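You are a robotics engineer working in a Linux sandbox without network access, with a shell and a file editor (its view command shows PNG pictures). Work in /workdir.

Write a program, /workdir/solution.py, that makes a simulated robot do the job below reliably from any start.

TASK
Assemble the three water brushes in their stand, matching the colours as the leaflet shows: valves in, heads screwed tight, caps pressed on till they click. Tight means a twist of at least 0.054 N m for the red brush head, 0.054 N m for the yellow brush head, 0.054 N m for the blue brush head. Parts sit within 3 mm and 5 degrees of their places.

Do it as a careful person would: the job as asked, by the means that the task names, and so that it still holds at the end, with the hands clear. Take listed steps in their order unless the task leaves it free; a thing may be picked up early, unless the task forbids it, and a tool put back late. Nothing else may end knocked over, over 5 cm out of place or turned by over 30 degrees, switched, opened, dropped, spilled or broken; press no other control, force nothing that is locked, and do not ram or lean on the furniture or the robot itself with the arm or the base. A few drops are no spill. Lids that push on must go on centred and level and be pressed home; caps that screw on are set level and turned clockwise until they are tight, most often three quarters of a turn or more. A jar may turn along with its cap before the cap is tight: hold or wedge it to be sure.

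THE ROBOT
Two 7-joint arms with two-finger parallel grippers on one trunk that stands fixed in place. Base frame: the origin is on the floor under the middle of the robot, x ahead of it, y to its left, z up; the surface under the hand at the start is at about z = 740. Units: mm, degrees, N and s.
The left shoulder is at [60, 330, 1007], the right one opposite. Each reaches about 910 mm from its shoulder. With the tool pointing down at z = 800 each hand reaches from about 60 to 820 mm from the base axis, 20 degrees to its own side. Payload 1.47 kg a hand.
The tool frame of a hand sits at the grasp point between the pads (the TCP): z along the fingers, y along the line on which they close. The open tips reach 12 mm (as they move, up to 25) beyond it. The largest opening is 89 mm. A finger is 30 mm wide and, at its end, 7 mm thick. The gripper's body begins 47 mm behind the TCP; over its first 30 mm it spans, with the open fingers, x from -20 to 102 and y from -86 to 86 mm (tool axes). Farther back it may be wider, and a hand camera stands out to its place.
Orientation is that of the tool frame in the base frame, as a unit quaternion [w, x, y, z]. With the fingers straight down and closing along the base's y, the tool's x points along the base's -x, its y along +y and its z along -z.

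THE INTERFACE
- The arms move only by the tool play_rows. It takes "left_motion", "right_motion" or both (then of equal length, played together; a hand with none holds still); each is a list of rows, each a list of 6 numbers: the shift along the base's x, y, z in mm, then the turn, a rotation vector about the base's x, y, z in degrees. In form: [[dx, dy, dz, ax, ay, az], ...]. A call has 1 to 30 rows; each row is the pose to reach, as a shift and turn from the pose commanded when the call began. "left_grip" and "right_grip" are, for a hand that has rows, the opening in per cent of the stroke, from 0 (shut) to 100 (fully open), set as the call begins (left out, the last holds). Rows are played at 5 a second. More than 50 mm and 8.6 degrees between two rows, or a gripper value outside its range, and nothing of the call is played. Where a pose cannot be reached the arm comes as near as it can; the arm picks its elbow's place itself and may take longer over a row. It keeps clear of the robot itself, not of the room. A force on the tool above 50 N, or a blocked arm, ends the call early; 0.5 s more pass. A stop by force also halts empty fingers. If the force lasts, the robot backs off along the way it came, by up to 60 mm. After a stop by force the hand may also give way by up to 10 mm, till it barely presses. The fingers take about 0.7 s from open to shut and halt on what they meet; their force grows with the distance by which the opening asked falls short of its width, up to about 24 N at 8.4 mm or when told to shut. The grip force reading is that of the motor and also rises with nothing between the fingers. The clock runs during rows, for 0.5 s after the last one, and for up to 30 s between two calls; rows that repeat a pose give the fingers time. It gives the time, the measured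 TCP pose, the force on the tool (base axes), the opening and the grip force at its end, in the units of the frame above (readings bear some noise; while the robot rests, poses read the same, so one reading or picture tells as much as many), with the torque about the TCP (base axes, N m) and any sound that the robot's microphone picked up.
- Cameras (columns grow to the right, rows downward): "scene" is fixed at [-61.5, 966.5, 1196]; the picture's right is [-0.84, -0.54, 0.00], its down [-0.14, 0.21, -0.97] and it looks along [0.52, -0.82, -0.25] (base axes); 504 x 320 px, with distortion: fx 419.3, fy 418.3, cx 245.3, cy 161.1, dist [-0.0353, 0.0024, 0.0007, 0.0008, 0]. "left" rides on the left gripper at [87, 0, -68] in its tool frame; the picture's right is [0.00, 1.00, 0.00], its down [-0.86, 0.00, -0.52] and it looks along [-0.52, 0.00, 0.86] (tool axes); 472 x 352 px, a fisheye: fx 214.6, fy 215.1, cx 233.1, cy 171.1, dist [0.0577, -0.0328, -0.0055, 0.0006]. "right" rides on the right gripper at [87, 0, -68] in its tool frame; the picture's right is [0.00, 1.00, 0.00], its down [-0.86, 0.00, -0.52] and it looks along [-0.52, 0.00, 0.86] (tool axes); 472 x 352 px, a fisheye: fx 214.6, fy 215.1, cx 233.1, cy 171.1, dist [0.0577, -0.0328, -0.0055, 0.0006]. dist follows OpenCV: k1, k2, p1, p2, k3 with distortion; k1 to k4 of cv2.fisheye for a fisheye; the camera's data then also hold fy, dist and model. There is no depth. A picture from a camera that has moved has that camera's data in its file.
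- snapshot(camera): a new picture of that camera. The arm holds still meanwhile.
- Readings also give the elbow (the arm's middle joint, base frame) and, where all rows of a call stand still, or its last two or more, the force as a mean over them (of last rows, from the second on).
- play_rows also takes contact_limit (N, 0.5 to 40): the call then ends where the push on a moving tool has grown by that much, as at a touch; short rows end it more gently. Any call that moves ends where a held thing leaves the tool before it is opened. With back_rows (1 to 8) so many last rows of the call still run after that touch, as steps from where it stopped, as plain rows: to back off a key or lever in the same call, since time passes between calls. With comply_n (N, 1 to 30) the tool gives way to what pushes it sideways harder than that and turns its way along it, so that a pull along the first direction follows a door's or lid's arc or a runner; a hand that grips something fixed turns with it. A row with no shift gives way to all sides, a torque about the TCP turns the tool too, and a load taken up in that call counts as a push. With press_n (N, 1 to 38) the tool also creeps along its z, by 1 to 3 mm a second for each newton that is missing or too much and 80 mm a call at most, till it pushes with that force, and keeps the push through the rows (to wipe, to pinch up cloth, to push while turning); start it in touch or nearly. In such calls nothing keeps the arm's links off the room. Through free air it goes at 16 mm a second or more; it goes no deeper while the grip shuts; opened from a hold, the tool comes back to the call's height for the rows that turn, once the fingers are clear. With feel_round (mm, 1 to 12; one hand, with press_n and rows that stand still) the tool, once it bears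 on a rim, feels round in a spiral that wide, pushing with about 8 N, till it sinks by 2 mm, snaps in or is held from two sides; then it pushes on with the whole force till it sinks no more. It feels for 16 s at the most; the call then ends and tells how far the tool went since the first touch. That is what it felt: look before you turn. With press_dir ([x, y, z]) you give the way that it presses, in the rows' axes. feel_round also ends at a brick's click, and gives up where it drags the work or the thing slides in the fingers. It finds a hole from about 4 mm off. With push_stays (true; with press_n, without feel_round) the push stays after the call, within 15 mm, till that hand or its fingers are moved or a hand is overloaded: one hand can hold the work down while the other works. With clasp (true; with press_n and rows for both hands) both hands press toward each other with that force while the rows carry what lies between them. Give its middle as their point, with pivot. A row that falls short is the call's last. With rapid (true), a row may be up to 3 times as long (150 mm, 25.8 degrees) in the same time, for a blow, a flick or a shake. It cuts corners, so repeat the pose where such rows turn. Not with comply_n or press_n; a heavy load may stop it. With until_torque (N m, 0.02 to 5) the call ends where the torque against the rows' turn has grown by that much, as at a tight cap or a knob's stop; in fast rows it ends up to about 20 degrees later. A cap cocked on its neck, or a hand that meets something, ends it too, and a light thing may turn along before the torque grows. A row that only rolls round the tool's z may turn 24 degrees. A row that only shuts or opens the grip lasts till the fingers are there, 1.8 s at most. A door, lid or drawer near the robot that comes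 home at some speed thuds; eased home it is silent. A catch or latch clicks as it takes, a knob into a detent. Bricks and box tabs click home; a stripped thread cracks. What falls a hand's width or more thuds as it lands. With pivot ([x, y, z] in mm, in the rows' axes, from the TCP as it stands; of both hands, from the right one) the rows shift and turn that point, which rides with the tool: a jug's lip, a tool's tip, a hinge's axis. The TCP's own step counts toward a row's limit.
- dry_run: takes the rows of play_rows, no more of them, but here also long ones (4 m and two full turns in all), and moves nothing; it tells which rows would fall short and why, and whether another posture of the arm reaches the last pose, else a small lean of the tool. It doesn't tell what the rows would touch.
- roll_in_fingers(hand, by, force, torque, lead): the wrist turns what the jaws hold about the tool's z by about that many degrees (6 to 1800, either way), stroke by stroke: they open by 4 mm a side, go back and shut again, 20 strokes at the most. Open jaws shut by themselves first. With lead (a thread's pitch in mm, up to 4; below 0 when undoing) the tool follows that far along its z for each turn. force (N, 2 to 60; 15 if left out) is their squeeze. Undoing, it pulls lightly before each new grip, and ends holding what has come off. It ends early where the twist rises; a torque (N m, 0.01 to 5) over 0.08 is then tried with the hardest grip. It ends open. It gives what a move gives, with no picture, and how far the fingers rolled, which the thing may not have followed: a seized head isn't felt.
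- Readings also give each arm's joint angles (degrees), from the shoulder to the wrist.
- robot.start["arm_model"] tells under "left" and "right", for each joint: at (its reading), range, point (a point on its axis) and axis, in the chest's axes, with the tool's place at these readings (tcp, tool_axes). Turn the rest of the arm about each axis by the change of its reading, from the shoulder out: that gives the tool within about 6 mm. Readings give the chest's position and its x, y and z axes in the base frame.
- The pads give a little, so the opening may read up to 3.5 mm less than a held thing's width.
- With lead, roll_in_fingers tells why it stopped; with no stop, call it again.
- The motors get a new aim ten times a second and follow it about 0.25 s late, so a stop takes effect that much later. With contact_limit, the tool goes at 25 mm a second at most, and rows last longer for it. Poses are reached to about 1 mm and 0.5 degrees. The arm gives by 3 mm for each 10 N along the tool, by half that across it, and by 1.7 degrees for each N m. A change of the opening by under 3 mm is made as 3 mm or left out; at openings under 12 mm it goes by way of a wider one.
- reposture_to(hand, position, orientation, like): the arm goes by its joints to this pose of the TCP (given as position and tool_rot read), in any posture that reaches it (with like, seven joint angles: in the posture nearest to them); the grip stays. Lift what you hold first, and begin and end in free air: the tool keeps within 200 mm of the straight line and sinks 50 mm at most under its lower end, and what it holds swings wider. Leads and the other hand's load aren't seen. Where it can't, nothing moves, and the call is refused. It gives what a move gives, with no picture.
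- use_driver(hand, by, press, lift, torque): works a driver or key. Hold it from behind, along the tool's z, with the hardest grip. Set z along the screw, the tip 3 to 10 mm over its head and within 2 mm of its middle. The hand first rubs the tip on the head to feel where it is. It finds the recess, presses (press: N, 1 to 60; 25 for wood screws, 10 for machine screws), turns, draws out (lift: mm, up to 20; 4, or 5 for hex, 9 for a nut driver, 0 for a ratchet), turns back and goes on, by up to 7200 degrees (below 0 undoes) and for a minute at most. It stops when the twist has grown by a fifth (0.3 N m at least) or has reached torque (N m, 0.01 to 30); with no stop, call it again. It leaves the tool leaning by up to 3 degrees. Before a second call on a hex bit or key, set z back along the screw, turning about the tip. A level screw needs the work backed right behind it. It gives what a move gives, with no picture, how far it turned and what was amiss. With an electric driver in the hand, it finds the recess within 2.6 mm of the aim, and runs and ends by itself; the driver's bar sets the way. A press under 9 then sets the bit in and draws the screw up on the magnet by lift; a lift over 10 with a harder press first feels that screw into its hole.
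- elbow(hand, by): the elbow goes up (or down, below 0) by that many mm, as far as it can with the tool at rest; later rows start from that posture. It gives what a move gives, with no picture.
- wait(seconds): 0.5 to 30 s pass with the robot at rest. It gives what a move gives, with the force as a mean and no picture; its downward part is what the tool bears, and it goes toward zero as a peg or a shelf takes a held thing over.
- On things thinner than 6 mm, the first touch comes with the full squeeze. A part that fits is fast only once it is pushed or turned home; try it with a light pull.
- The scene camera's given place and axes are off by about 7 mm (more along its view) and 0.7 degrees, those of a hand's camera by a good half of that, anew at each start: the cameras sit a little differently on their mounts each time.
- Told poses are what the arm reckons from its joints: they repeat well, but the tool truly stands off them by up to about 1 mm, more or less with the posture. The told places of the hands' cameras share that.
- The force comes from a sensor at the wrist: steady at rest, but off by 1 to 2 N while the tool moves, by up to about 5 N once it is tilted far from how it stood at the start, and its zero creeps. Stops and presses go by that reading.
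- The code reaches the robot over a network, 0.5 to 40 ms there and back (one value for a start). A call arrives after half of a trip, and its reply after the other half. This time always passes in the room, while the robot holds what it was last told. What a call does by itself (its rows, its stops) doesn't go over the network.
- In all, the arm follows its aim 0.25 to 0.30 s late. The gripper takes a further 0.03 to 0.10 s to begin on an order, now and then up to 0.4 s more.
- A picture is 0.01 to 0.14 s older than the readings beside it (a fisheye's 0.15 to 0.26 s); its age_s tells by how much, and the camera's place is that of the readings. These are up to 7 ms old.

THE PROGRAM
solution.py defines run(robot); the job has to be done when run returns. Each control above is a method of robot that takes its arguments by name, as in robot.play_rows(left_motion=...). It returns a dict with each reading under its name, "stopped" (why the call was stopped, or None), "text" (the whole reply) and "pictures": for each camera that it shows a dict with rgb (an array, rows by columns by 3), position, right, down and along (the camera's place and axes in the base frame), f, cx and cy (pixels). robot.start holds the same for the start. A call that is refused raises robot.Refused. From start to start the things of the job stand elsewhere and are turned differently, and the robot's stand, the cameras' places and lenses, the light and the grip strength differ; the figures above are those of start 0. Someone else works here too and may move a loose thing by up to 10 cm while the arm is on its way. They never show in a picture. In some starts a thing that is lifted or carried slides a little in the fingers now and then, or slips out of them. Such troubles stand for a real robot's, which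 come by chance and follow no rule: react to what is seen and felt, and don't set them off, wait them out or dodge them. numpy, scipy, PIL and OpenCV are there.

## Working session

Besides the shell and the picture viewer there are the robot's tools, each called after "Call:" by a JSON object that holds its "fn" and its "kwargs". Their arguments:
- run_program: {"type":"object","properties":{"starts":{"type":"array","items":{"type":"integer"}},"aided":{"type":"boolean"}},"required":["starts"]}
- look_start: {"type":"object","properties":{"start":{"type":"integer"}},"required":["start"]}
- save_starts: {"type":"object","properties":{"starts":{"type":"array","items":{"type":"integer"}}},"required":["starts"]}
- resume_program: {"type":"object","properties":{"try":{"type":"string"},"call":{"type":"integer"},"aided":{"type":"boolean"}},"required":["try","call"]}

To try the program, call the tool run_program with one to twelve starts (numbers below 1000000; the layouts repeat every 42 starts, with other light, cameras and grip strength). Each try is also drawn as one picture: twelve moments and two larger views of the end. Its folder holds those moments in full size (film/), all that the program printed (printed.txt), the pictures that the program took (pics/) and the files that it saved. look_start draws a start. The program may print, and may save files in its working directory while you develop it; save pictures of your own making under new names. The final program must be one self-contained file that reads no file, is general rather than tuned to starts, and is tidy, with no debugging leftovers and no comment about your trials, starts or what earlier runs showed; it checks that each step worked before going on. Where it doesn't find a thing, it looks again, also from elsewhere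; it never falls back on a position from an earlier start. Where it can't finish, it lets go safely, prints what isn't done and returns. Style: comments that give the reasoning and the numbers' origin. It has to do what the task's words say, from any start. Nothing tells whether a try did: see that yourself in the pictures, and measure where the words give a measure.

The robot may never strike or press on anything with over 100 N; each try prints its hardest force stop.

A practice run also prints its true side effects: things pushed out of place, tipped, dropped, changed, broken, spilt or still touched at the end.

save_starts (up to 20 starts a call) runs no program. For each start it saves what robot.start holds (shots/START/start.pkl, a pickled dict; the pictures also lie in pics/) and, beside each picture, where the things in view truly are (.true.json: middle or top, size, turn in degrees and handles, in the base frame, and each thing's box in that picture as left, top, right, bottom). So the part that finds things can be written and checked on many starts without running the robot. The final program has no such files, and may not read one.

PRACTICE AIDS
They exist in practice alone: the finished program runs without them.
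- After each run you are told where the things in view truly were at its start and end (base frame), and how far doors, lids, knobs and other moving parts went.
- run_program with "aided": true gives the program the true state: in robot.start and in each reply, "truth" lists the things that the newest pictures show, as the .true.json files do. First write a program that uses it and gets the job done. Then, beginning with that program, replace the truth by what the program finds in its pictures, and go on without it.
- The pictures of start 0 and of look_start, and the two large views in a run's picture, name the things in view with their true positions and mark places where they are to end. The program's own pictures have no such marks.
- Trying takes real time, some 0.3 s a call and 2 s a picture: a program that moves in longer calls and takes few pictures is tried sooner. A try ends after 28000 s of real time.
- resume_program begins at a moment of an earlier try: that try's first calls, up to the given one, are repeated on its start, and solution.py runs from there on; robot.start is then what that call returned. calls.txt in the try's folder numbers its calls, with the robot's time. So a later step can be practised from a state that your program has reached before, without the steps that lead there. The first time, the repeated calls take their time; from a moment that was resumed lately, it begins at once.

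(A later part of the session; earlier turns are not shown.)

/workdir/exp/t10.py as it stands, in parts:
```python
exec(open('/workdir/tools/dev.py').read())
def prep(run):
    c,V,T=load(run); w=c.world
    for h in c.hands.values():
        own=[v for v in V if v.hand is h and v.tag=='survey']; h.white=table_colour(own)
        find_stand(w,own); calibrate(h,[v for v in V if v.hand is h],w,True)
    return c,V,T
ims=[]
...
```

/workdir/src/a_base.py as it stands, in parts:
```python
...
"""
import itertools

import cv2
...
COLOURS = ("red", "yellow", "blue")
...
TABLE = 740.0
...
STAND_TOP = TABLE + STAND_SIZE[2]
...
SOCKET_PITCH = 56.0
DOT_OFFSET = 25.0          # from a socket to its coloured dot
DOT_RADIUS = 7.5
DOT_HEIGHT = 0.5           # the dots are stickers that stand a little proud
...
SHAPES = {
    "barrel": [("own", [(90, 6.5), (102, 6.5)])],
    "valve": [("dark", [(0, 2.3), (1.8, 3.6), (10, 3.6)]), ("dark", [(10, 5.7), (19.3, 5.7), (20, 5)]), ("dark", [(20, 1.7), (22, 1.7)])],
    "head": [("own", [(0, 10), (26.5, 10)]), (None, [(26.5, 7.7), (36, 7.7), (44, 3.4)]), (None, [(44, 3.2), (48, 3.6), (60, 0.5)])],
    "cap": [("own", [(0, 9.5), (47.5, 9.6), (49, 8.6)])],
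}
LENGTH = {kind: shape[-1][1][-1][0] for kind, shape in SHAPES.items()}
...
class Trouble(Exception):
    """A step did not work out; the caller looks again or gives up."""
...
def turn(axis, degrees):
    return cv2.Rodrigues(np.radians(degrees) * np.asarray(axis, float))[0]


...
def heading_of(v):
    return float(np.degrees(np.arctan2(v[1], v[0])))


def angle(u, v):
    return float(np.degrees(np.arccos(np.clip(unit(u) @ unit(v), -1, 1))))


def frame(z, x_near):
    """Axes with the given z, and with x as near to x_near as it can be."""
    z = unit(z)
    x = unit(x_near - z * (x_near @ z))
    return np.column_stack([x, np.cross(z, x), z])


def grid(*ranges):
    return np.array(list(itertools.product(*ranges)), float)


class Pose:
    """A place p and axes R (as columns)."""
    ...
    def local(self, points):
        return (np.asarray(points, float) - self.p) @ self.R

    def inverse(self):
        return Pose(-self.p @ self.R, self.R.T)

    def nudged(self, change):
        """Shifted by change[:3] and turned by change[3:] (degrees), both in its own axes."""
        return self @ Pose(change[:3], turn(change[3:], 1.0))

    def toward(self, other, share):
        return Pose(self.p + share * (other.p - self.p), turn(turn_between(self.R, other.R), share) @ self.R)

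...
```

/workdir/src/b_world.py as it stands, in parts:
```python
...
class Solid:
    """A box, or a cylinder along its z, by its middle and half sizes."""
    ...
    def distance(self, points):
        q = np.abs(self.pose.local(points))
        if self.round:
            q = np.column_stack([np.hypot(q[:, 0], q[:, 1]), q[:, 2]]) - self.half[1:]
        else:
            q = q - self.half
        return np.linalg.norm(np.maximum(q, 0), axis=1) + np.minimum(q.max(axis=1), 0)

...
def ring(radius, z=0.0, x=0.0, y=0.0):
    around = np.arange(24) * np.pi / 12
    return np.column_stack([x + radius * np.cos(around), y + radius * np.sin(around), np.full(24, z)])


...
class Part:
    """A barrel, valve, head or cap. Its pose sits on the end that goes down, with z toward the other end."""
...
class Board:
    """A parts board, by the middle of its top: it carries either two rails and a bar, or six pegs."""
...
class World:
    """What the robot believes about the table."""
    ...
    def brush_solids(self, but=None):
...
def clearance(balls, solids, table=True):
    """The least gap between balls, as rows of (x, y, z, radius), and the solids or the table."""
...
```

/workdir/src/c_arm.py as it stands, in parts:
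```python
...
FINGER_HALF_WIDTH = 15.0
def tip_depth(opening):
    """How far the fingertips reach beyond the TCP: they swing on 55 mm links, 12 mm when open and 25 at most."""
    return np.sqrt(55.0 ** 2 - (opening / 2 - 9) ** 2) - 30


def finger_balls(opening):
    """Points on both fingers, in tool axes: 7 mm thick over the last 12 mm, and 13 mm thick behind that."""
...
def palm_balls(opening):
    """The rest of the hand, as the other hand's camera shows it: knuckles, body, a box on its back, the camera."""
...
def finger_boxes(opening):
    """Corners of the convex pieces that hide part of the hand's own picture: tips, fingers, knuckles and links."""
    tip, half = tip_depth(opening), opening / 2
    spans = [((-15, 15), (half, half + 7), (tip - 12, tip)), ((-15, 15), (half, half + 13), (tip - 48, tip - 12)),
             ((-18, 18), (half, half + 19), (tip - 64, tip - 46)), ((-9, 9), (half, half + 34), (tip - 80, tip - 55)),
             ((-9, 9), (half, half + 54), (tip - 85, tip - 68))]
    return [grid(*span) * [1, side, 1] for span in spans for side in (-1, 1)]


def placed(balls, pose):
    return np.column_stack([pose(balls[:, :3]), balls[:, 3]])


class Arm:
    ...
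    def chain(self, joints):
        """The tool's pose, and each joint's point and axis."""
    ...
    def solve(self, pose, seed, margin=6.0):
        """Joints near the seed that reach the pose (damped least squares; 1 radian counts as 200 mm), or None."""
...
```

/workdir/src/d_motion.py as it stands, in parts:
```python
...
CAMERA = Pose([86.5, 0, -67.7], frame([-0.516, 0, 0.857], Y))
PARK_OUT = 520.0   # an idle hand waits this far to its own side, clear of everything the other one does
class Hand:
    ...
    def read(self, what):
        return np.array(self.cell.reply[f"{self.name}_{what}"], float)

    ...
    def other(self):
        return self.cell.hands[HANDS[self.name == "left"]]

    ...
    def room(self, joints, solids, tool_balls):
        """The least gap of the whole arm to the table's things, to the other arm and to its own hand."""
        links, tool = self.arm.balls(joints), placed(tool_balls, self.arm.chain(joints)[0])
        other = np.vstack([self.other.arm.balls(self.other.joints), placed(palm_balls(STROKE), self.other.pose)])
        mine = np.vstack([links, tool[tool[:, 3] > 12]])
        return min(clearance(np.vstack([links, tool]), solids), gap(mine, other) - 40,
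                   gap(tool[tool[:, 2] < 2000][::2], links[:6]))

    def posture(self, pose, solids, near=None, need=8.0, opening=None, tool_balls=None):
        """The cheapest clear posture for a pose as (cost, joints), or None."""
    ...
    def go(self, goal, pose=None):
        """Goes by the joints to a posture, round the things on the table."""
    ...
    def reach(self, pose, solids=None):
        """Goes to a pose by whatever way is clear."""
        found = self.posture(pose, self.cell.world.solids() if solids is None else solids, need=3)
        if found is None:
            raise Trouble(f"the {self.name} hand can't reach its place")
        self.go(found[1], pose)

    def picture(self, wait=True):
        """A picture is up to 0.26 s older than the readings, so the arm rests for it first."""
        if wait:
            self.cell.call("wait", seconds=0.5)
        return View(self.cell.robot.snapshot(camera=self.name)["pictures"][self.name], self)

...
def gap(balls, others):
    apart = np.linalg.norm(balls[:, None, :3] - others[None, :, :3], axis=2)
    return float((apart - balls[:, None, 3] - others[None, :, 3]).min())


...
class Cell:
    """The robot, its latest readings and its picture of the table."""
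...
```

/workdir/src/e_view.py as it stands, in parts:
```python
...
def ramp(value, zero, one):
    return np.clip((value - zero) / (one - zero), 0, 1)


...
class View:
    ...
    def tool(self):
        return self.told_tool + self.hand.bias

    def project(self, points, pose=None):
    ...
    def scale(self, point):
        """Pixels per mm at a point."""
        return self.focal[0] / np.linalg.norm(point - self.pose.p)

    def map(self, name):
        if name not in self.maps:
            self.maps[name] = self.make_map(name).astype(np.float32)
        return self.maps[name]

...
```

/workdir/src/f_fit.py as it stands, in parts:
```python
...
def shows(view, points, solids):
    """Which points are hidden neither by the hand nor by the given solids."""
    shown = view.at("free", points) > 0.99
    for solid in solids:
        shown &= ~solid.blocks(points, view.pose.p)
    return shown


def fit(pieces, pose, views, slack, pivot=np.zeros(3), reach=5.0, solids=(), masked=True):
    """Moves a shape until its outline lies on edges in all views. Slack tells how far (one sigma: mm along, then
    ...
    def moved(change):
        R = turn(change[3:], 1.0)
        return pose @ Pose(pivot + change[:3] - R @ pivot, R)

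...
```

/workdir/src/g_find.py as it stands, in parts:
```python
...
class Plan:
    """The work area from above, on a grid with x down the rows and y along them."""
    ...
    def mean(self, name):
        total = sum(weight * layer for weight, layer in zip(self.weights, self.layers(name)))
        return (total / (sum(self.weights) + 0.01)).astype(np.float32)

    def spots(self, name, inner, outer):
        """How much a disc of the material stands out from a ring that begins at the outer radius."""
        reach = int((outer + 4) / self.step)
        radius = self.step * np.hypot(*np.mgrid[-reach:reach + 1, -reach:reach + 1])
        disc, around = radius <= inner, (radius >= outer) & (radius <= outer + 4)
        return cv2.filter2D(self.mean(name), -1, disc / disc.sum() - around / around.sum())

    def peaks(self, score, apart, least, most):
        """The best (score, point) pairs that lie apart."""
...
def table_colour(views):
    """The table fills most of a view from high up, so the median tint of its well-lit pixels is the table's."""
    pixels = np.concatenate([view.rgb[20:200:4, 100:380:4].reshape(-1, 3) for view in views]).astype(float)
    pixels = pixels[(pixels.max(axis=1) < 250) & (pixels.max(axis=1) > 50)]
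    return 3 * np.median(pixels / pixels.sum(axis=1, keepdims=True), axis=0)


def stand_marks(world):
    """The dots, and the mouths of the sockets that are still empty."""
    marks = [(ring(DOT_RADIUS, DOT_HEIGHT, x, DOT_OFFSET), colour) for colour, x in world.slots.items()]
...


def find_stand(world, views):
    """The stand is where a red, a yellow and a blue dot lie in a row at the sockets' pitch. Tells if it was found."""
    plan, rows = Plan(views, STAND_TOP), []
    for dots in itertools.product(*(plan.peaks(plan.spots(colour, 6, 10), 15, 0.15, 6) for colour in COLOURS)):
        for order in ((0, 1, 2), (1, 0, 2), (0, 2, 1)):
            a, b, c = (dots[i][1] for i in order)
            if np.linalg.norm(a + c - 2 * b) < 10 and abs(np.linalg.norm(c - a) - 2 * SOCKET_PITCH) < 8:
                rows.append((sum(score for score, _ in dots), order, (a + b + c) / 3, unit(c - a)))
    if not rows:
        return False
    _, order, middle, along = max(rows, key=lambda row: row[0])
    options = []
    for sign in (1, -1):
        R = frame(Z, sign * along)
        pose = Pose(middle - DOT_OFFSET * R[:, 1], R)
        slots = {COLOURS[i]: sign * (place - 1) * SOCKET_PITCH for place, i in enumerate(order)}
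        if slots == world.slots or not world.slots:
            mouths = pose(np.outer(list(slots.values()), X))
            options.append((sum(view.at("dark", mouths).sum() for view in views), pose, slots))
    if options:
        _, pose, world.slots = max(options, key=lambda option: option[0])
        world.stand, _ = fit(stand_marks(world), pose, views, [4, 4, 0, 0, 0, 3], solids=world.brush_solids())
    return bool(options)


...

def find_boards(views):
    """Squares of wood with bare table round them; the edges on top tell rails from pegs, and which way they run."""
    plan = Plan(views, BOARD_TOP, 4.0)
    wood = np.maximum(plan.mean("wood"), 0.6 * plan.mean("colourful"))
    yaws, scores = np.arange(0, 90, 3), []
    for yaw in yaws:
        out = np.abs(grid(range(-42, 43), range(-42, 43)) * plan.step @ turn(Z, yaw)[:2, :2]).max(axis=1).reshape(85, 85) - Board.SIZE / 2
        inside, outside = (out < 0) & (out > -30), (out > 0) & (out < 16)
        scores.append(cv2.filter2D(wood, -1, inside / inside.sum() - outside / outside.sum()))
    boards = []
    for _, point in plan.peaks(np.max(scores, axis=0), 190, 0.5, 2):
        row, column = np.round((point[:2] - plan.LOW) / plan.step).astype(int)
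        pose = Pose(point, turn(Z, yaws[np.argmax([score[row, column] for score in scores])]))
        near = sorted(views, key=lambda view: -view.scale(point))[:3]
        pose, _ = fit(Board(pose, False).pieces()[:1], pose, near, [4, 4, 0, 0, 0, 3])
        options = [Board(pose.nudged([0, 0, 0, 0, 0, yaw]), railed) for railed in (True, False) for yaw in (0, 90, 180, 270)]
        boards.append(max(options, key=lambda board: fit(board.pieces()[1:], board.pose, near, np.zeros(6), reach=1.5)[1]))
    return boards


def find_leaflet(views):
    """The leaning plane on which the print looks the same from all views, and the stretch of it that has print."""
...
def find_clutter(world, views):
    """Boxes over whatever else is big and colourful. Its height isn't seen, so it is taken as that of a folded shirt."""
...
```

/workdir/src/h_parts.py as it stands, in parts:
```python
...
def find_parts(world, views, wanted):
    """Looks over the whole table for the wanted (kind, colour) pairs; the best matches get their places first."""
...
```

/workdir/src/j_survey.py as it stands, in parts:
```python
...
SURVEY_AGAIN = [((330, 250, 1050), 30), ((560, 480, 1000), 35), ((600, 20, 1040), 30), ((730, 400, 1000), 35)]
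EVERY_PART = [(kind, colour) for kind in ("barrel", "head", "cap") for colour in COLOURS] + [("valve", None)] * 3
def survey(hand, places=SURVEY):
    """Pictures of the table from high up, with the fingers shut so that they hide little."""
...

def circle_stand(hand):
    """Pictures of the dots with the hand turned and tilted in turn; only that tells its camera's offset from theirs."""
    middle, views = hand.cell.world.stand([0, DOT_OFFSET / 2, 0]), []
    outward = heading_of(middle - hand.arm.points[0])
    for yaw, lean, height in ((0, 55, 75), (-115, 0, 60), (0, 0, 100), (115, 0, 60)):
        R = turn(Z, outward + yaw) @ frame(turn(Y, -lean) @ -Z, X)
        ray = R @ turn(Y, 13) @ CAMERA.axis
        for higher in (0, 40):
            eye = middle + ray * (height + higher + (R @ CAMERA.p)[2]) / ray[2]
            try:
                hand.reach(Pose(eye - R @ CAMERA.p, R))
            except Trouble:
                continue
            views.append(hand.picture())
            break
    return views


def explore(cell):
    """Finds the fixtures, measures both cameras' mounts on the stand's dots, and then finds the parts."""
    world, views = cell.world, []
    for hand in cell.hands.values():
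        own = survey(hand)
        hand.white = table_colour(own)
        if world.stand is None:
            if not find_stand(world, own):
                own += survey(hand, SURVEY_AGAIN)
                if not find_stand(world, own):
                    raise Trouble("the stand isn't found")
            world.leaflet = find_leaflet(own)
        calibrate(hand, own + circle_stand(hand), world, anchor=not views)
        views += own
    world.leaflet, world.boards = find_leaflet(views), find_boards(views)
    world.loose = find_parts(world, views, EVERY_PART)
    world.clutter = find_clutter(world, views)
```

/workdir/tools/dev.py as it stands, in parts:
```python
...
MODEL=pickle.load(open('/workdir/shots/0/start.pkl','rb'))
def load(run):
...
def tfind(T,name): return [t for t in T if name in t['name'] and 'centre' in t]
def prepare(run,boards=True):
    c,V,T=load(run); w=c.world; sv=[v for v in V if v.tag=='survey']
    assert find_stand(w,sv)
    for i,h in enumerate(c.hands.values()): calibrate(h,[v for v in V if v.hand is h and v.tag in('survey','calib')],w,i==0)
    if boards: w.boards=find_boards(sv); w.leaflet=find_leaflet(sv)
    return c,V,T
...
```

View /workdir/v/a.png

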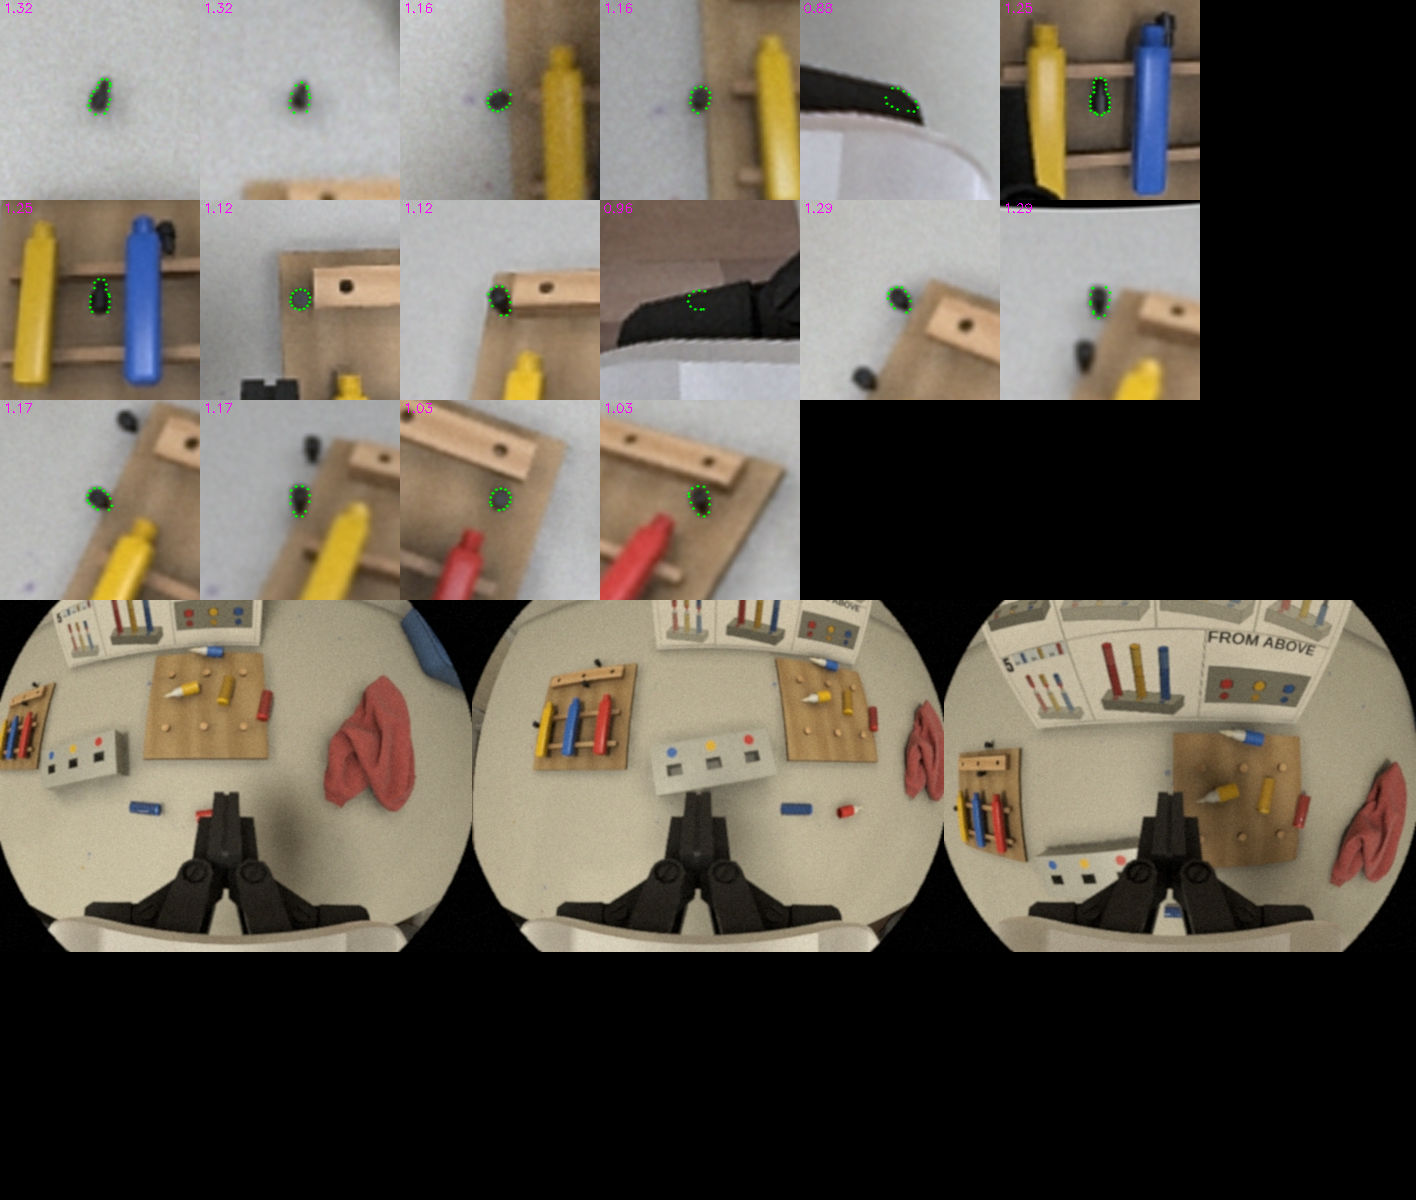

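```bash
cd /workdir && python - <<'E'
import re
p='src/g_find.py'; s=open(p).read()
a=s.index('def find_stand'); b=s.index('def find_boards')
s=s[:a]+'''def dot_rows(view):
    """Where one view shows a red, a yellow and a blue dot in a row at the sockets' pitch, as (stand, slots) pairs."""
    plan = Plan([view], STAND_TOP)
    for dots in itertools.product(*(plan.peaks(plan.spots(colour, 6, 10), 15, 0.15, 6) for colour in COLOURS)):
        for order, sign in itertools.product(((0, 1, 2), (1, 0, 2), (0, 2, 1)), (1, -1)):
            a, b, c = (dots[i][1] for i in order)
            if np.linalg.norm(a + c - 2 * b) < 10 and abs(np.linalg.norm(c - a) - 2 * SOCKET_PITCH) < 9:
                R = frame(Z, sign * (c - a))
                yield (Pose((a + b + c) / 3 - DOT_OFFSET * R[:, 1], R),
                       {COLOURS[i]: sign * (place - 1) * SOCKET_PITCH for place, i in enumerate(order)})


def find_stand(world, views):
    """Takes the row of dots that the most views bear out; the leaflet's print has such rows too. Each view gets
    its own fit, since a camera may not be calibrated yet. Tells if the stand was found."""
    options = []
    for pose, slots in itertools.chain(*map(dot_rows, views)):
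        if slots == world.slots or not world.slots:
            trial = copy.copy(world)
            trial.stand, trial.slots = pose, slots
            fits = [fit(stand_marks(trial), pose, [view], [8, 8, 0, 0, 0, 3], reach=9, solids=trial.brush_solids()) for view in views]
            options.append((sum(support ** 3 for _, support in fits), fits, slots))
    if not options or max(option[0] for option in options) < 0.5:
        return False
    _, fits, world.slots = max(options, key=lambda option: option[0])
    world.stand = max(zip(fits, views), key=lambda pair: pair[0][1] ** 2 * pair[1].scale(pair[0][0].p))[0][0]
    return True


def calibrate(hand, far, near):
    """Finds how the camera sits on the hand: the dots must be in the same place from every view. What is left of
    the stand's height is the arm's bias. Tells if all near views agree, which they don't if the stand was moved."""
    world = hand.cell.world

    def unpack(x):
        return Pose(x[:3], turn(x[3:6], 1.0)), world.stand.nudged(np.r_[x[6:9], 0, 0, x[9]])

    def misses(x):   # in units of the 0.4 mm that the arm's pose is good to; the mount is good to 4 mm and 0.6 degrees
        mount, stand = unpack(x)
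        return np.concatenate([(view.project(stand(dot), view.told @ mount) - pixel) / view.scale(stand.p) / 0.4
                               for view, dot, pixel in sightings] + [x[:3] / 4, x[3:6] / 0.6])

    for _ in range(2):   # the first round's mount helps to find the dots that it missed
        sightings = []
        for view, (colour, x) in itertools.product(far + near, world.slots.items()):
            dot = Pose(world.stand([x, DOT_OFFSET, DOT_HEIGHT]), world.stand.R)
            if shows(view, dot(ring(DOT_RADIUS + 2)), []).all():
                seen, support = fit([(ring(DOT_RADIUS), colour)], dot, [view], [8, 8, 0, 0, 0, 0], reach=min(13, 8 * view.scale(dot.p)))
                if support > 0.8:
                    sightings.append((view, [x, DOT_OFFSET, DOT_HEIGHT], view.project(seen.p)))
        if len(sightings) < 6:
            return False
        solution = least_squares(misses, np.zeros(10), loss="soft_l1", f_scale=2)
        hand.mount, stand = unpack(solution.x)
        world.stand = Pose([*stand.p[:2], STAND_TOP], stand.R)
        hand.bias = world.stand.p - stand.p
        for view in far + near:
            view.maps.pop("free")
    sizes = np.linalg.norm(solution.fun[:-6].reshape(-1, 2), axis=1)
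    agreeing = [view for (view, _, _), size in zip(sightings, sizes) if size < 3]
    return len(near) >= 4 and all(view in agreeing for view in near)


'''+s[b:]
open(p,'w').write(s)
p='src/a_base.py'; s=open(p).read()
s=s.replace('import itertools\n','import copy\nimport functools\nimport itertools\n'); open(p,'w').write(s)
p='src/c_arm.py'; s=open(p).read()
s=s.replace('(half, half + 54), (tip - 85, tip - 68)','(half, half + 58), (tip - 85, tip - 68)'); open(p,'w').write(s)
p='src/d_motion.py'; s=open(p).read()
s=s.replace('gap(tool[tool[:, 2] < 2000][::2], links[:6])','gap(tool[::2], links[:6])'); open(p,'w').write(s)
p='src/j_survey.py'; s=open(p).read()
a=s.index('def circle_stand')
s=s[:a]+'''def circle_stand(hand):
    """Pictures of the dots with the hand turned and tilted in turn; only that tells its camera's offset from theirs."""
    middle, views = hand.cell.world.stand([0, DOT_OFFSET / 2, 0]), []
    outward = heading_of(middle - hand.arm.points[0])
    for yaw, lean, height in ((0, 55, 75), (-115, 0, 60), (0, 0, 100), (115, 0, 60)):
        # Leaning outward gives the arm more reach, and a higher place more room.
        for more, higher, share in grid((0, 20, 35), (0, 40), (1, 0.8)):
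            R = turn(Z, outward) @ turn(Y, -max(lean, more)) @ turn(Z, yaw * share) @ frame(-Z, X)
            ray = R @ turn(Y, 13) @ CAMERA.axis
            eye = middle + ray * (height + higher + (R @ CAMERA.p)[2]) / ray[2]
            try:
                hand.reach(Pose(eye - R @ CAMERA.p, R))
            except Trouble:
                continue
            views.append(hand.picture())
            break
    return views


def seek_stand(hand, views=None):
    """Finds the stand in the given survey or a new one, else from other places. Returns the views that show it."""
    views = views or survey(hand)
    if not find_stand(hand.cell.world, views):
        views = survey(hand, SURVEY_AGAIN)
        if not find_stand(hand.cell.world, views):
            raise Trouble("the stand isn't found")
    return views


def explore(cell):
    """Finds the fixtures, measures both cameras' mounts on the stand's dots, and then finds the parts."""
    world, views = cell.world, []
    for hand in cell.hands.values():
        own = survey(hand)
        hand.white = table_colour(own)
        world.leaflet = world.leaflet or find_leaflet(own)
        for _ in range(3):
            own = seek_stand(hand, own)
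            if calibrate(hand, own, circle_stand(hand)):
                break
            own = survey(hand)
        views += own
    world.leaflet, world.boards = find_leaflet(views), find_boards(views)
    world.loose = find_parts(world, views, EVERY_PART)
    world.clutter = find_clutter(world, views)
'''
open(p,'w').write(s)
p='tools/dev.py'; s=open(p).read()
a=s.index('    assert find_stand(w,sv)'); b=s.index('    if boards:')
s=s[:a]+'''    for h in c.hands.values():
        own=[v for v in sv if v.hand is h][:3]; h.white=table_colour(own); assert find_stand(w,own)
        h.ok=calibrate(h,own,[v for v in V if v.hand is h and v.tag=='calib'][:4])
'''+s[b:]
open(p,'w').write(s)
E
cat > exp/t9.py <<'E'
exec(open('/workdir/tools/dev.py').read())
for r in sys.argv[1:]:
    c,V,T=load(r); w=c.world
    print(r,[(t['centre'],t['yaw']) for t in tfind(T,'stand')])
    for h in c.hands.values():
        own=[v for v in V if v.hand is h and v.tag=='survey']; h.white=table_colour(own); t=time.time()
        ok=find_stand(w,own); s0=w.stand([0,4,0]); t=time.time()-t
        ok2=calibrate(h,own,[v for v in V if v.hand is h and v.tag=='calib']); print('  ',ok,ok2,round(t,1),s0,w.stand([0,4,0]),h.bias[2].round(2),h.mount.p)
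E
(python exp/t9.py 016_start0 016_start1 016_start2 016_start5 016_start6 016_start7 > /tmp/a.txt &  python exp/t9.py 016_start8 016_start9 016_start10 016_start11 016_start12 016_start13 > /tmp/b.txt; wait); cat /tmp/a.txt /tmp/b.txt
```

```text
016_start0 [([542.0, -48.0, 758.0], 104.0)]
   True False 2.6 [542.33 -45.07 776.  ] [542.21 -46.73 776.  ] -0.51 [-0.75 -0.11 -2.47]
   True True 1.2 [540.66 -43.42 776.  ] [541.82 -47.64 776.  ] 0.22 [4.58 0.46 7.  ]
016_start1 [([536.0, 79.0, 758.0], 8.0)]
   True True 1.8 [540.25  77.9  776.  ] [535.15  78.51 776.  ] 0.58 [0.55 4.33 9.53]
   True True 0.9 [536.53  77.8  776.  ] [535.79  78.83 776.  ] 0.69 [-1.78  2.73 -2.48]
016_start2 [([587.0, 39.0, 758.0], 16.0)]
   True True 1.6 [582.47  44.46 776.  ] [586.85  39.74 776.  ] 0.56 [ 3.98 -2.66 -1.55]
   True True 1.0 [589.49  39.34 776.  ] [586.75  39.   776.  ] -0.7 [-1.1   1.78  7.97]
016_start5 [([646.0, 93.0, 758.0], -179.0)]
   True True 2.2 [645.63  92.2  776.  ] [646.85  92.46 776.  ] -0.34 [-1.13 -2.   -3.21]
   True False 0.7 [650.97  96.88 776.  ] [646.21  93.99 776.  ] 0.17 [-4.78  0.18  9.6 ]
016_start6 [([675.0, 47.0, 758.0], -160.0)]
   True True 2.8 [669.54  53.23 776.  ] [675.42  48.14 776.  ] -0.1 [ 1.43 -1.99 -6.84]
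   True False 1.1 [676.64  42.32 776.  ] [674.22  43.32 776.  ] 0.44 [-3.65  4.44  1.35]
016_start7 [([529.0, -107.0, 758.0], 100.0)]
   True True 1.7 [ 534.49 -107.63  776.  ] [ 529.61 -106.37  776.  ] -0.63 [3.21 2.89 5.11]
   True True 1.3 [ 534.38 -101.39  776.  ] [ 529.05 -106.18  776.  ] -0.37 [2.78 3.93 8.58]
016_start8 [([549.0, -52.0, 758.0], -166.0)]
   True True 2.0 [550.96 -48.29 776.  ] [548.73 -52.1  776.  ] -0.56 [3.48 1.14 2.94]
   True True 1.4 [552.49 -47.41 776.  ] [548.98 -51.8  776.  ] -0.64 [ 4.36  4.15 -4.18]
016_start9 [([646.0, -3.0, 758.0], 178.0), ([685.0, 90.0, 758.0], -178.0)]
   True False 3.2 [646.36  -1.91 776.  ] [645.56  -5.69 776.  ] 1.52 [-2.91  0.12 -6.43]
   True True 0.8 [685.57  90.69 776.  ] [684.77  89.56 776.  ] 0.39 [-0.17 -0.29  2.78]
016_start10 [([601.0, 57.0, 758.0], -4.0)]
   True True 1.8 [604.75  63.41 776.  ] [601.47  57.42 776.  ] -0.13 [-1.28  1.21 -8.83]
   True True 1.2 [602.75  53.98 776.  ] [600.95  57.57 776.  ] 0.15 [-2.14  0.58  3.86]
016_start11 [([556.0, 59.0, 758.0], 83.0)]
   True True 1.8 [552.72  58.24 776.  ] [556.02  58.68 776.  ] 0.49 [ 1.6  -1.53  8.02]
   True True 1.2 [559.34  61.23 776.  ] [556.5   59.13 776.  ] -0.09 [0.36 2.6  6.47]
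016_start12 [([583.0, 13.0, 758.0], 68.0)]
   True True 1.5 [586.67  16.05 776.  ] [583.13  13.18 776.  ] -0.58 [2.58 1.67 0.65]
   True True 0.8 [581.25  13.74 776.  ] [583.11  13.6  776.  ] 0.33 [ 1.3   1.69 -5.63]
016_start13 [([608.0, -126.0, 758.0], 178.0)]
   True False 1.6 [ 612.74 -123.97  776.  ] [ 605.93 -123.43  776.  ] -0.16 [2.01 8.86 6.02]
   True True 1.1 [ 606.22 -129.56  776.  ] [ 607.49 -125.09  776.  ] 0.24 [-4.58  0.65  8.26]
```

```bash
cd /workdir && cat > src/i_plan.py <<'E'


# ---------------------------------------------------------------- choosing how to hold a part

WIDTH = {"barrel": 20.0, "valve": 11.4, "head": 20.0, "cap": 19.0}
# The stretch of each part's axis that the pads may bear on, and the length of it that makes a good hold.
BEARING = {"barrel": (52, 87, 24), "valve": (10, 19, 9), "head": (0, 26, 20), "cap": (12, 47, 22)}
PAD_LENGTH = 32.0
# Heights of a part's foot over its seat: where it meets the brush or the stand, and where it is let go.
ENTRY = {"barrel": 28.0, "valve": 10.0, "head": 24.0, "cap": 36.0}
REST = {"barrel": 0.0, "valve": 0.0, "head": 6.0, "cap": 0.0}
BELOW = {"barrel": None, "valve": "barrel", "head": "valve", "cap": "head"}


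def tool_on_part(kind, pitch, side, out, along):
    """The tool in a part's axes, with the hand on the part's +y side. Pitch is 0 for a hand that comes along the
    axis from the top, and 90 for one square to it. Side 1 has the camera toward the top. The fingertips' middle is
    so far out from the axis and along it."""
    fingers = turn(X, -pitch) @ -Z
    return Pose(out * Y + along * Z - tip_depth(WIDTH[kind]) * fingers, frame(fingers, side * (turn(X, -pitch) @ -Y)))


@functools.lru_cache(maxsize=None)
def holds(kind, pitch, to_put):
    """The ways that the pads can bear on a part at a pitch, as (out, along, merit). A hold that is meant to put the
    part in must keep the fingers off what the part goes into."""
    first, last, enough = BEARING[kind]
    axis = np.outer(np.arange(first + 0.5, last), Z)
    world = World()
    world.stand, world.slots = Pose(STAND_TOP * Z, np.eye(3)), {"red": 0.0}
    world.built["red"] = list(SHAPES)[:list(SHAPES).index(kind)]
    world.tight.add("red")
    seat = world.seat(kind, "red") + Z * (3.0 if kind == "valve" else REST[kind])   # a valve is pressed home afterward
    found = []
    for out, along in grid(np.arange(-9, 7.1, 0.75 if pitch else 3), np.arange(first - 10, last + 13, 1.5)):
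        tool = tool_on_part(kind, pitch, 1, out, along)
        x, _, z = tool.local(axis).T
        back = tip_depth(WIDTH[kind]) - z
        inside = np.minimum(np.minimum(FINGER_HALF_WIDTH - np.abs(x), PAD_LENGTH - back) + 3, back)
        bearing = ramp(inside, 0, 4).sum() / enough
        fingers = placed(finger_balls(WIDTH[kind]), seat @ tool)
        if bearing > 0.4 and (not to_put or clearance(fingers, world.solids()) > 1):
            middle = axis[inside > 0].mean(axis=0)
            found.append((out, along, min(bearing, 1) + 0.01 * min(inside.max(), 9) - 0.004 * np.linalg.norm(tool.local(middle)[0])))
    return np.array(found).reshape(-1, 3)


def near(solids, point, within):
    return [solid for solid in solids if solid.distance(point[None])[0] < within]


class Grasp:
    """A tool pose on a part, the opening to come down with, and how good it is."""

    def __init__(self, tool, held, opening, merit):
        self.tool, self.held, self.opening, self.merit = tool, held, opening, merit


def grasps(world, part, to_put=True):
    """Grasps that leave the fingers 1.2 mm and the palm 4 mm of room, the best first."""
    kind, width = part.kind, WIDTH[part.kind]
    solids = near(world.solids(skip=[part]), part.middle, 260)
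    close = near(solids, part.middle, 45 + LENGTH[kind] / 2)
    standing = abs(part.pose.axis[2]) > 0.7
    rolls = (0,) if kind == "barrel" and not standing else (0, 180) if kind == "barrel" else range(0, 360, 15) if standing else (0, 12, -12, 25, -25)
    pitches = (0, 20, 35, 45, 60, 70, 80, 90) + (() if to_put else (110, 135, 160, 180))
    found = []
    for pitch, roll in itertools.product(pitches, rolls):
        pose, table = part.pose.nudged([0, 0, 0, 0, 0, roll]), holds(kind, pitch, to_put)
        first = pose @ tool_on_part(kind, pitch, 1, 0, 0)
        if first.axis[2] > -0.55 or not len(table):
            continue
        shifts = table[:, :2] @ pose.R[:, 1:].T
        # Open and shut, and on the way down. Only the fingers' ends come near anything.
        for opening in (width + 9, width + 4):
            ends = np.vstack([first(balls[balls[:, 2] > tip_depth(at) - 21, :3]) for at in (opening, width) for balls in [finger_balls(at)]])
            tips = first(finger_balls(opening)[::14, :3])
            points = (np.vstack([ends] + [tips + Z * up for up in (7, 14, 21)]) + shifts[:, None]).reshape(-1, 3)
            rooms = np.min([points[:, 2] - TABLE] + [solid.distance(points) for solid in close], axis=0).reshape(len(table), -1).min(axis=1)
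            merits = np.where(rooms >= 1.2, table[:, 2] + 0.08 * np.minimum(rooms, 3.5), -9)
            best = merits.argmax()
            for side in (1, -1) if merits[best] > 0 else ():
                grip = tool_on_part(kind, pitch, side, *table[best, :2])
                room = clearance(placed(palm_balls(opening), pose @ grip), solids + part.solids())
                if room >= 4 and (pitch or side == 1):
                    # A hand that is nearly upright at the table and slants down at the stand has most room in both
                    # places; with its camera on the top's side, it looks down on what the part goes into.
                    awkward = 0.004 * (pitch if standing else abs(pitch - 70)) + 0.25 * (side < 0) \
                        + (0 if standing else 0.006 * abs(roll)) + 0.15 * (opening < width + 5) + 0.02 * max(10 - room, 0)
                    found.append(Grasp(pose @ grip, Part(kind, part.colour, grip.inverse()), opening, merits[best] - awkward))
    return sorted(found, key=lambda grasp: -grasp.merit)


def postures_along(hand, poses, opening, solids):
    """(cost, joints at the first pose) for poses that are passed in straight moves, or None."""
    palm = palm_balls(opening)
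    found = hand.posture(poses[-1], solids, need=3, tool_balls=palm)
    if found:
        cost, joints = found
        for pose in poses[-2::-1]:
            joints = hand.arm.solve(pose, joints, margin=10)
            if joints is None or hand.room(joints, solids, palm) < 3:
                return None
        return cost, joints
    return None


def approach(held, seat):
    """The tool's poses for putting a part in: drawn back to see the place, over the place, and home."""
    home = seat @ held.pose.inverse()
    over = home + Z * (ENTRY[held.kind] + 12)
    return over + (-50 * home.axis + 8 * Z), over, home + Z * REST[held.kind]


def plan_put(hand, held, colour):
    """The joints to begin from and the seat's turn about its axis, or None. Only a barrel's turn is bound."""
    world, options = hand.cell.world, []
    others = world.solids(skip_brush=colour)
    balls = np.vstack([finger_balls(WIDTH[held.kind] + 12), palm_balls(WIDTH[held.kind] + 12)])
    for yaw in (0, 180) if held.kind == "barrel" else range(0, 360, 15):
        seat = world.seat(held.kind, colour).nudged([0, 0, 0, 0, 0, yaw])
        poses = approach(held, seat)
        room = min(clearance(placed(balls, poses[2]), others),
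                   *(clearance(placed(np.vstack([balls, held.balls()]), poses[0].toward(poses[1], share)), others) for share in (0, 0.5, 1)))
        if room >= 4:
            options.append((angle(seat.R[:, 1], (hand.arm.points[0] - seat.p) * [1, 1, 0]) - 3 * min(room, 18), yaw, poses))
    for _, yaw, poses in sorted(options, key=lambda option: option[0])[:10]:
        found = postures_along(hand, poses, WIDTH[held.kind], world.solids())
        if found:
            return found[1], yaw
    return None


HOVER = 55.0   # a part that is so far under the fingertips shows above them in the picture


def plan_pick(hand, part, colour=None):
    """The best grasp that the arm can make, and that can put the part into that colour's place if one is given,
    with the joints to hover over it. None if there is none."""
    world, can_put, options = hand.cell.world, {}, []
    solids = world.solids(skip=[part])
    for grasp in grasps(world, part, colour is not None)[:60]:
        if options and grasp.merit < options[0][0]:
            break
        slant = tuple(grasp.held.pose.axis.round(2))
        if can_put.get(slant, True):
            found = postures_along(hand, [grasp.tool + HOVER * Z, grasp.tool], grasp.opening, solids)
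            if found and slant not in can_put:
                can_put[slant] = colour is None or plan_put(hand, grasp.held, colour) is not None
            if found and can_put[slant]:
                options.append((grasp.merit - 0.0004 * found[0], grasp, found[1]))
                options.sort(key=lambda option: -option[0])
                if len(options) == 6:
                    break
    return options[0][1:] if options else None
E
cat > exp/p1.py <<'E'
exec(open('/workdir/tools/dev.py').read())
def world_cell(name):
    d=pickle.load(open(f'/workdir/v/world_{name}.pkl','rb')); c=Cell(types.SimpleNamespace(start=MODEL)); w=c.world
    w.stand=Pose(*d['stand']); w.slots=d['slots']; w.leaflet=Pose(*d['leaflet']); w.boards=[Board(Pose(p,R),r) for p,R,r in d['boards']]
    w.loose=[Part(k,cc,Pose(p,R)) for k,cc,p,R in d['loose']]; w.clutter=[Solid(Pose(p,np.eye(3)),h) for p,h in d['clutter']]
    return c
def setq(c,h,q):
    c.reply=dict(c.reply); P=h.arm.chain(q)[0]; x,y,z,w=Rotation.from_matrix(P.R).as_quat()
    c.reply[h.name+'_joint angles']=q; c.reply[h.name+'_position']=P.p; c.reply[h.name+'_tool_rot']=[w,x,y,z]
def describe(g):
    t=g.held.pose.inverse(); tip=t([0,0,tip_depth(WIDTH[g.held.kind])]); a=g.held.pose.axis
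    return f"pitch {angle(a,-Z):.0f} side {np.sign(a[0]+1e-6):.0f} tip {tip[1:]} open {g.opening} merit {g.merit:.2f} tilt {angle(g.tool.axis,-Z):.0f}"
if __name__=='__main__':
  for name in sys.argv[1:]:
    c=world_cell(name); w=c.world; print(name,w.stand.p,round(heading_of(w.stand.R[:,0])))
    for kind in SHAPES:
        for i,col in enumerate(COLOURS):
            ps=[p for p in w.loose if p.kind==kind and p.colour in(col,None) and (kind!='valve' or p.middle[1]>-300)]
            if ps:
                p=ps[0]; h=c.hands['left' if p.middle[1]>0 else 'right']; setq(c,h,h.home()); setq(c,h.other,h.other.home(PARK_OUT)); t=time.time()
                f=plan_pick(h,p,col)
                print('  ',str(p).ljust(14),p.middle.round(),round(angle(p.pose.axis,Z)),describe(f[0]) if f else f'NONE {len(grasps(w,p))}',f'{time.time()-t:.1f}s')
                w.loose.remove(p)
            w.built[col].append(kind); w.tight.add(col)
E
python exp/p1.py start0 start13 start8
```

```text
start0 [538.31 -47.82 776.  ] -76
   red barrel     [566. 135. 769.] 90 pitch 80 side 1 tip [-3.75 70.5 ] open 29.0 merit 1.25 tilt 10 9.4s
   yellow barrel  [581. 258. 768.] 90 pitch 90 side 1 tip [-3.75 72.  ] open 29.0 merit 1.22 tilt 0 2.9s
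   blue barrel    [573. 196. 769.] 90 pitch 80 side 1 tip [-3.75 70.5 ] open 29.0 merit 1.22 tilt 10 3.0s
   valve          [599. 286. 760.] 0 pitch 0 side 1 tip [6. 9.] open 20.4 merit 1.22 tilt 0 8.4s
   valve          [705. 277. 759.] 0 pitch 0 side 1 tip [0. 9.] open 20.4 merit 1.25 tilt 0 3.5s
   valve          [675.  94. 763.] 0 pitch 0 side 1 tip [-9.  9.] open 20.4 merit 1.21 tilt 0 2.6s
   red head       [ 791. -310.  750.] 90 pitch 90 side 1 tip [-3.  12.5] open 29.0 merit 1.11 tilt 12 15.8s
   yellow head    [ 619. -358.  759.] 90 pitch 80 side 1 tip [-3.75 12.5 ] open 29.0 merit 1.30 tilt 10 4.6s
   blue head      [ 538. -224.  759.] 90 pitch 90 side 1 tip [-3.75 12.5 ] open 29.0 merit 1.08 tilt 25 3.8s
   red cap        [ 767. -205.  750.] 90 NONE 0 18.6s
   yellow cap     [ 758. -359.  751.] 90 pitch 80 side 1 tip [-5.25 17.  ] open 23.0 merit 1.10 tilt 10 5.2s
   blue cap       [ 637. -250.  759.] 90 pitch 80 side 1 tip [-3.75 29.  ] open 28.0 merit 1.30 tilt 10 9.1s
start13 [ 606.65 -126.47  776.  ] -2
   red barrel     [608.  61. 769.] 90 pitch 80 side 1 tip [-3.75 70.5 ] open 29.0 merit 1.23 tilt 10 4.2s
   yellow barrel  [604. 184. 769.] 90 pitch 80 side 1 tip [-3.75 70.5 ] open 29.0 merit 1.25 tilt 10 4.7s
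   blue barrel    [606. 123. 769.] 90 pitch 80 side 1 tip [-3.75 70.5 ] open 29.0 merit 1.25 tilt 10 3.0s
   valve          [611. 150. 756.] 90 pitch 90 side 1 tip [-4.5 24. ] open 20.4 merit 1.15 tilt 0 0.9s
   valve          [700. 214. 763.] 0 pitch 35 side 1 tip [-0.75 10.5 ] open 20.4 merit 0.79 tilt 35 3.6s
   red head       [ 625. -319.  759.] 90 pitch 80 side 1 tip [-3.75 12.5 ] open 29.0 merit 1.30 tilt 10 5.0s
   yellow head    [ 622. -250.  758.] 90 pitch 80 side 1 tip [-3. 11.] open 29.0 merit 1.26 tilt 10 3.5s
   blue head      [ 529. -261.  759.] 90 pitch 80 side 1 tip [-3.75 12.5 ] open 29.0 merit 1.28 tilt 10 3.6s
   red cap        [ 629. -485.  750.] 90 pitch 80 side 1 tip [-3.75 29.  ] open 28.0 merit 1.30 tilt 10 3.9s
   yellow cap     [ 565. -334.  759.] 90 pitch 90 side 1 tip [-2.25 29.  ] open 28.0 merit 0.88 tilt 12 5.0s
   blue cap       [ 725. -268.  758.] 90 pitch 90 side 1 tip [-4.5 29. ] open 28.0 merit 1.24 tilt 0 5.7s
start8 [549.72 -55.99 776.  ] 14
   red barrel     [603. 173. 769.] 90 pitch 80 side 1 tip [-3.75 70.5 ] open 29.0 merit 1.22 tilt 10 3.5s
   yellow barrel  [620. 296. 768.] 90 pitch 80 side 1 tip [-3.75 70.5 ] open 29.0 merit 1.19 tilt 10 2.7s
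   blue barrel    [612. 234. 769.] 90 pitch 80 side 1 tip [-3.75 70.5 ] open 29.0 merit 1.23 tilt 10 3.0s
   valve          [760. 236. 746.] 90 NONE 0 1.9s
   valve          [680. 186. 761.] 0 pitch 0 side 1 tip [3. 9.] open 20.4 merit 1.23 tilt 0 5.6s
   valve          [730. 193. 761.] 0 NONE 0 3.8s
   red head       [ 639. -329.  759.] 90 NONE 0 9.8s
   yellow head    [ 603. -322.  759.] 90 pitch 80 side 1 tip [-3.75 12.5 ] open 29.0 merit 1.30 tilt 10 3.7s
   blue head      [ 694. -152.  759.] 90 pitch 80 side 1 tip [-3.75 12.5 ] open 29.0 merit 1.30 tilt 10 4.4s
   red cap        [ 728. -287.  759.] 90 pitch 80 side 1 tip [-3.75 29.  ] open 28.0 merit 1.30 tilt 10 6.0s
   yellow cap     [ 759. -160.  749.] 90 pitch 45 side -1 tip [3.  6.5] open 28.0 merit 0.33 tilt 45 3.5s
   blue cap       [ 557. -299.  759.] 90 pitch 90 side 1 tip [-2.25 29.  ] open 28.0 merit 0.85 tilt 12 5.2s
```

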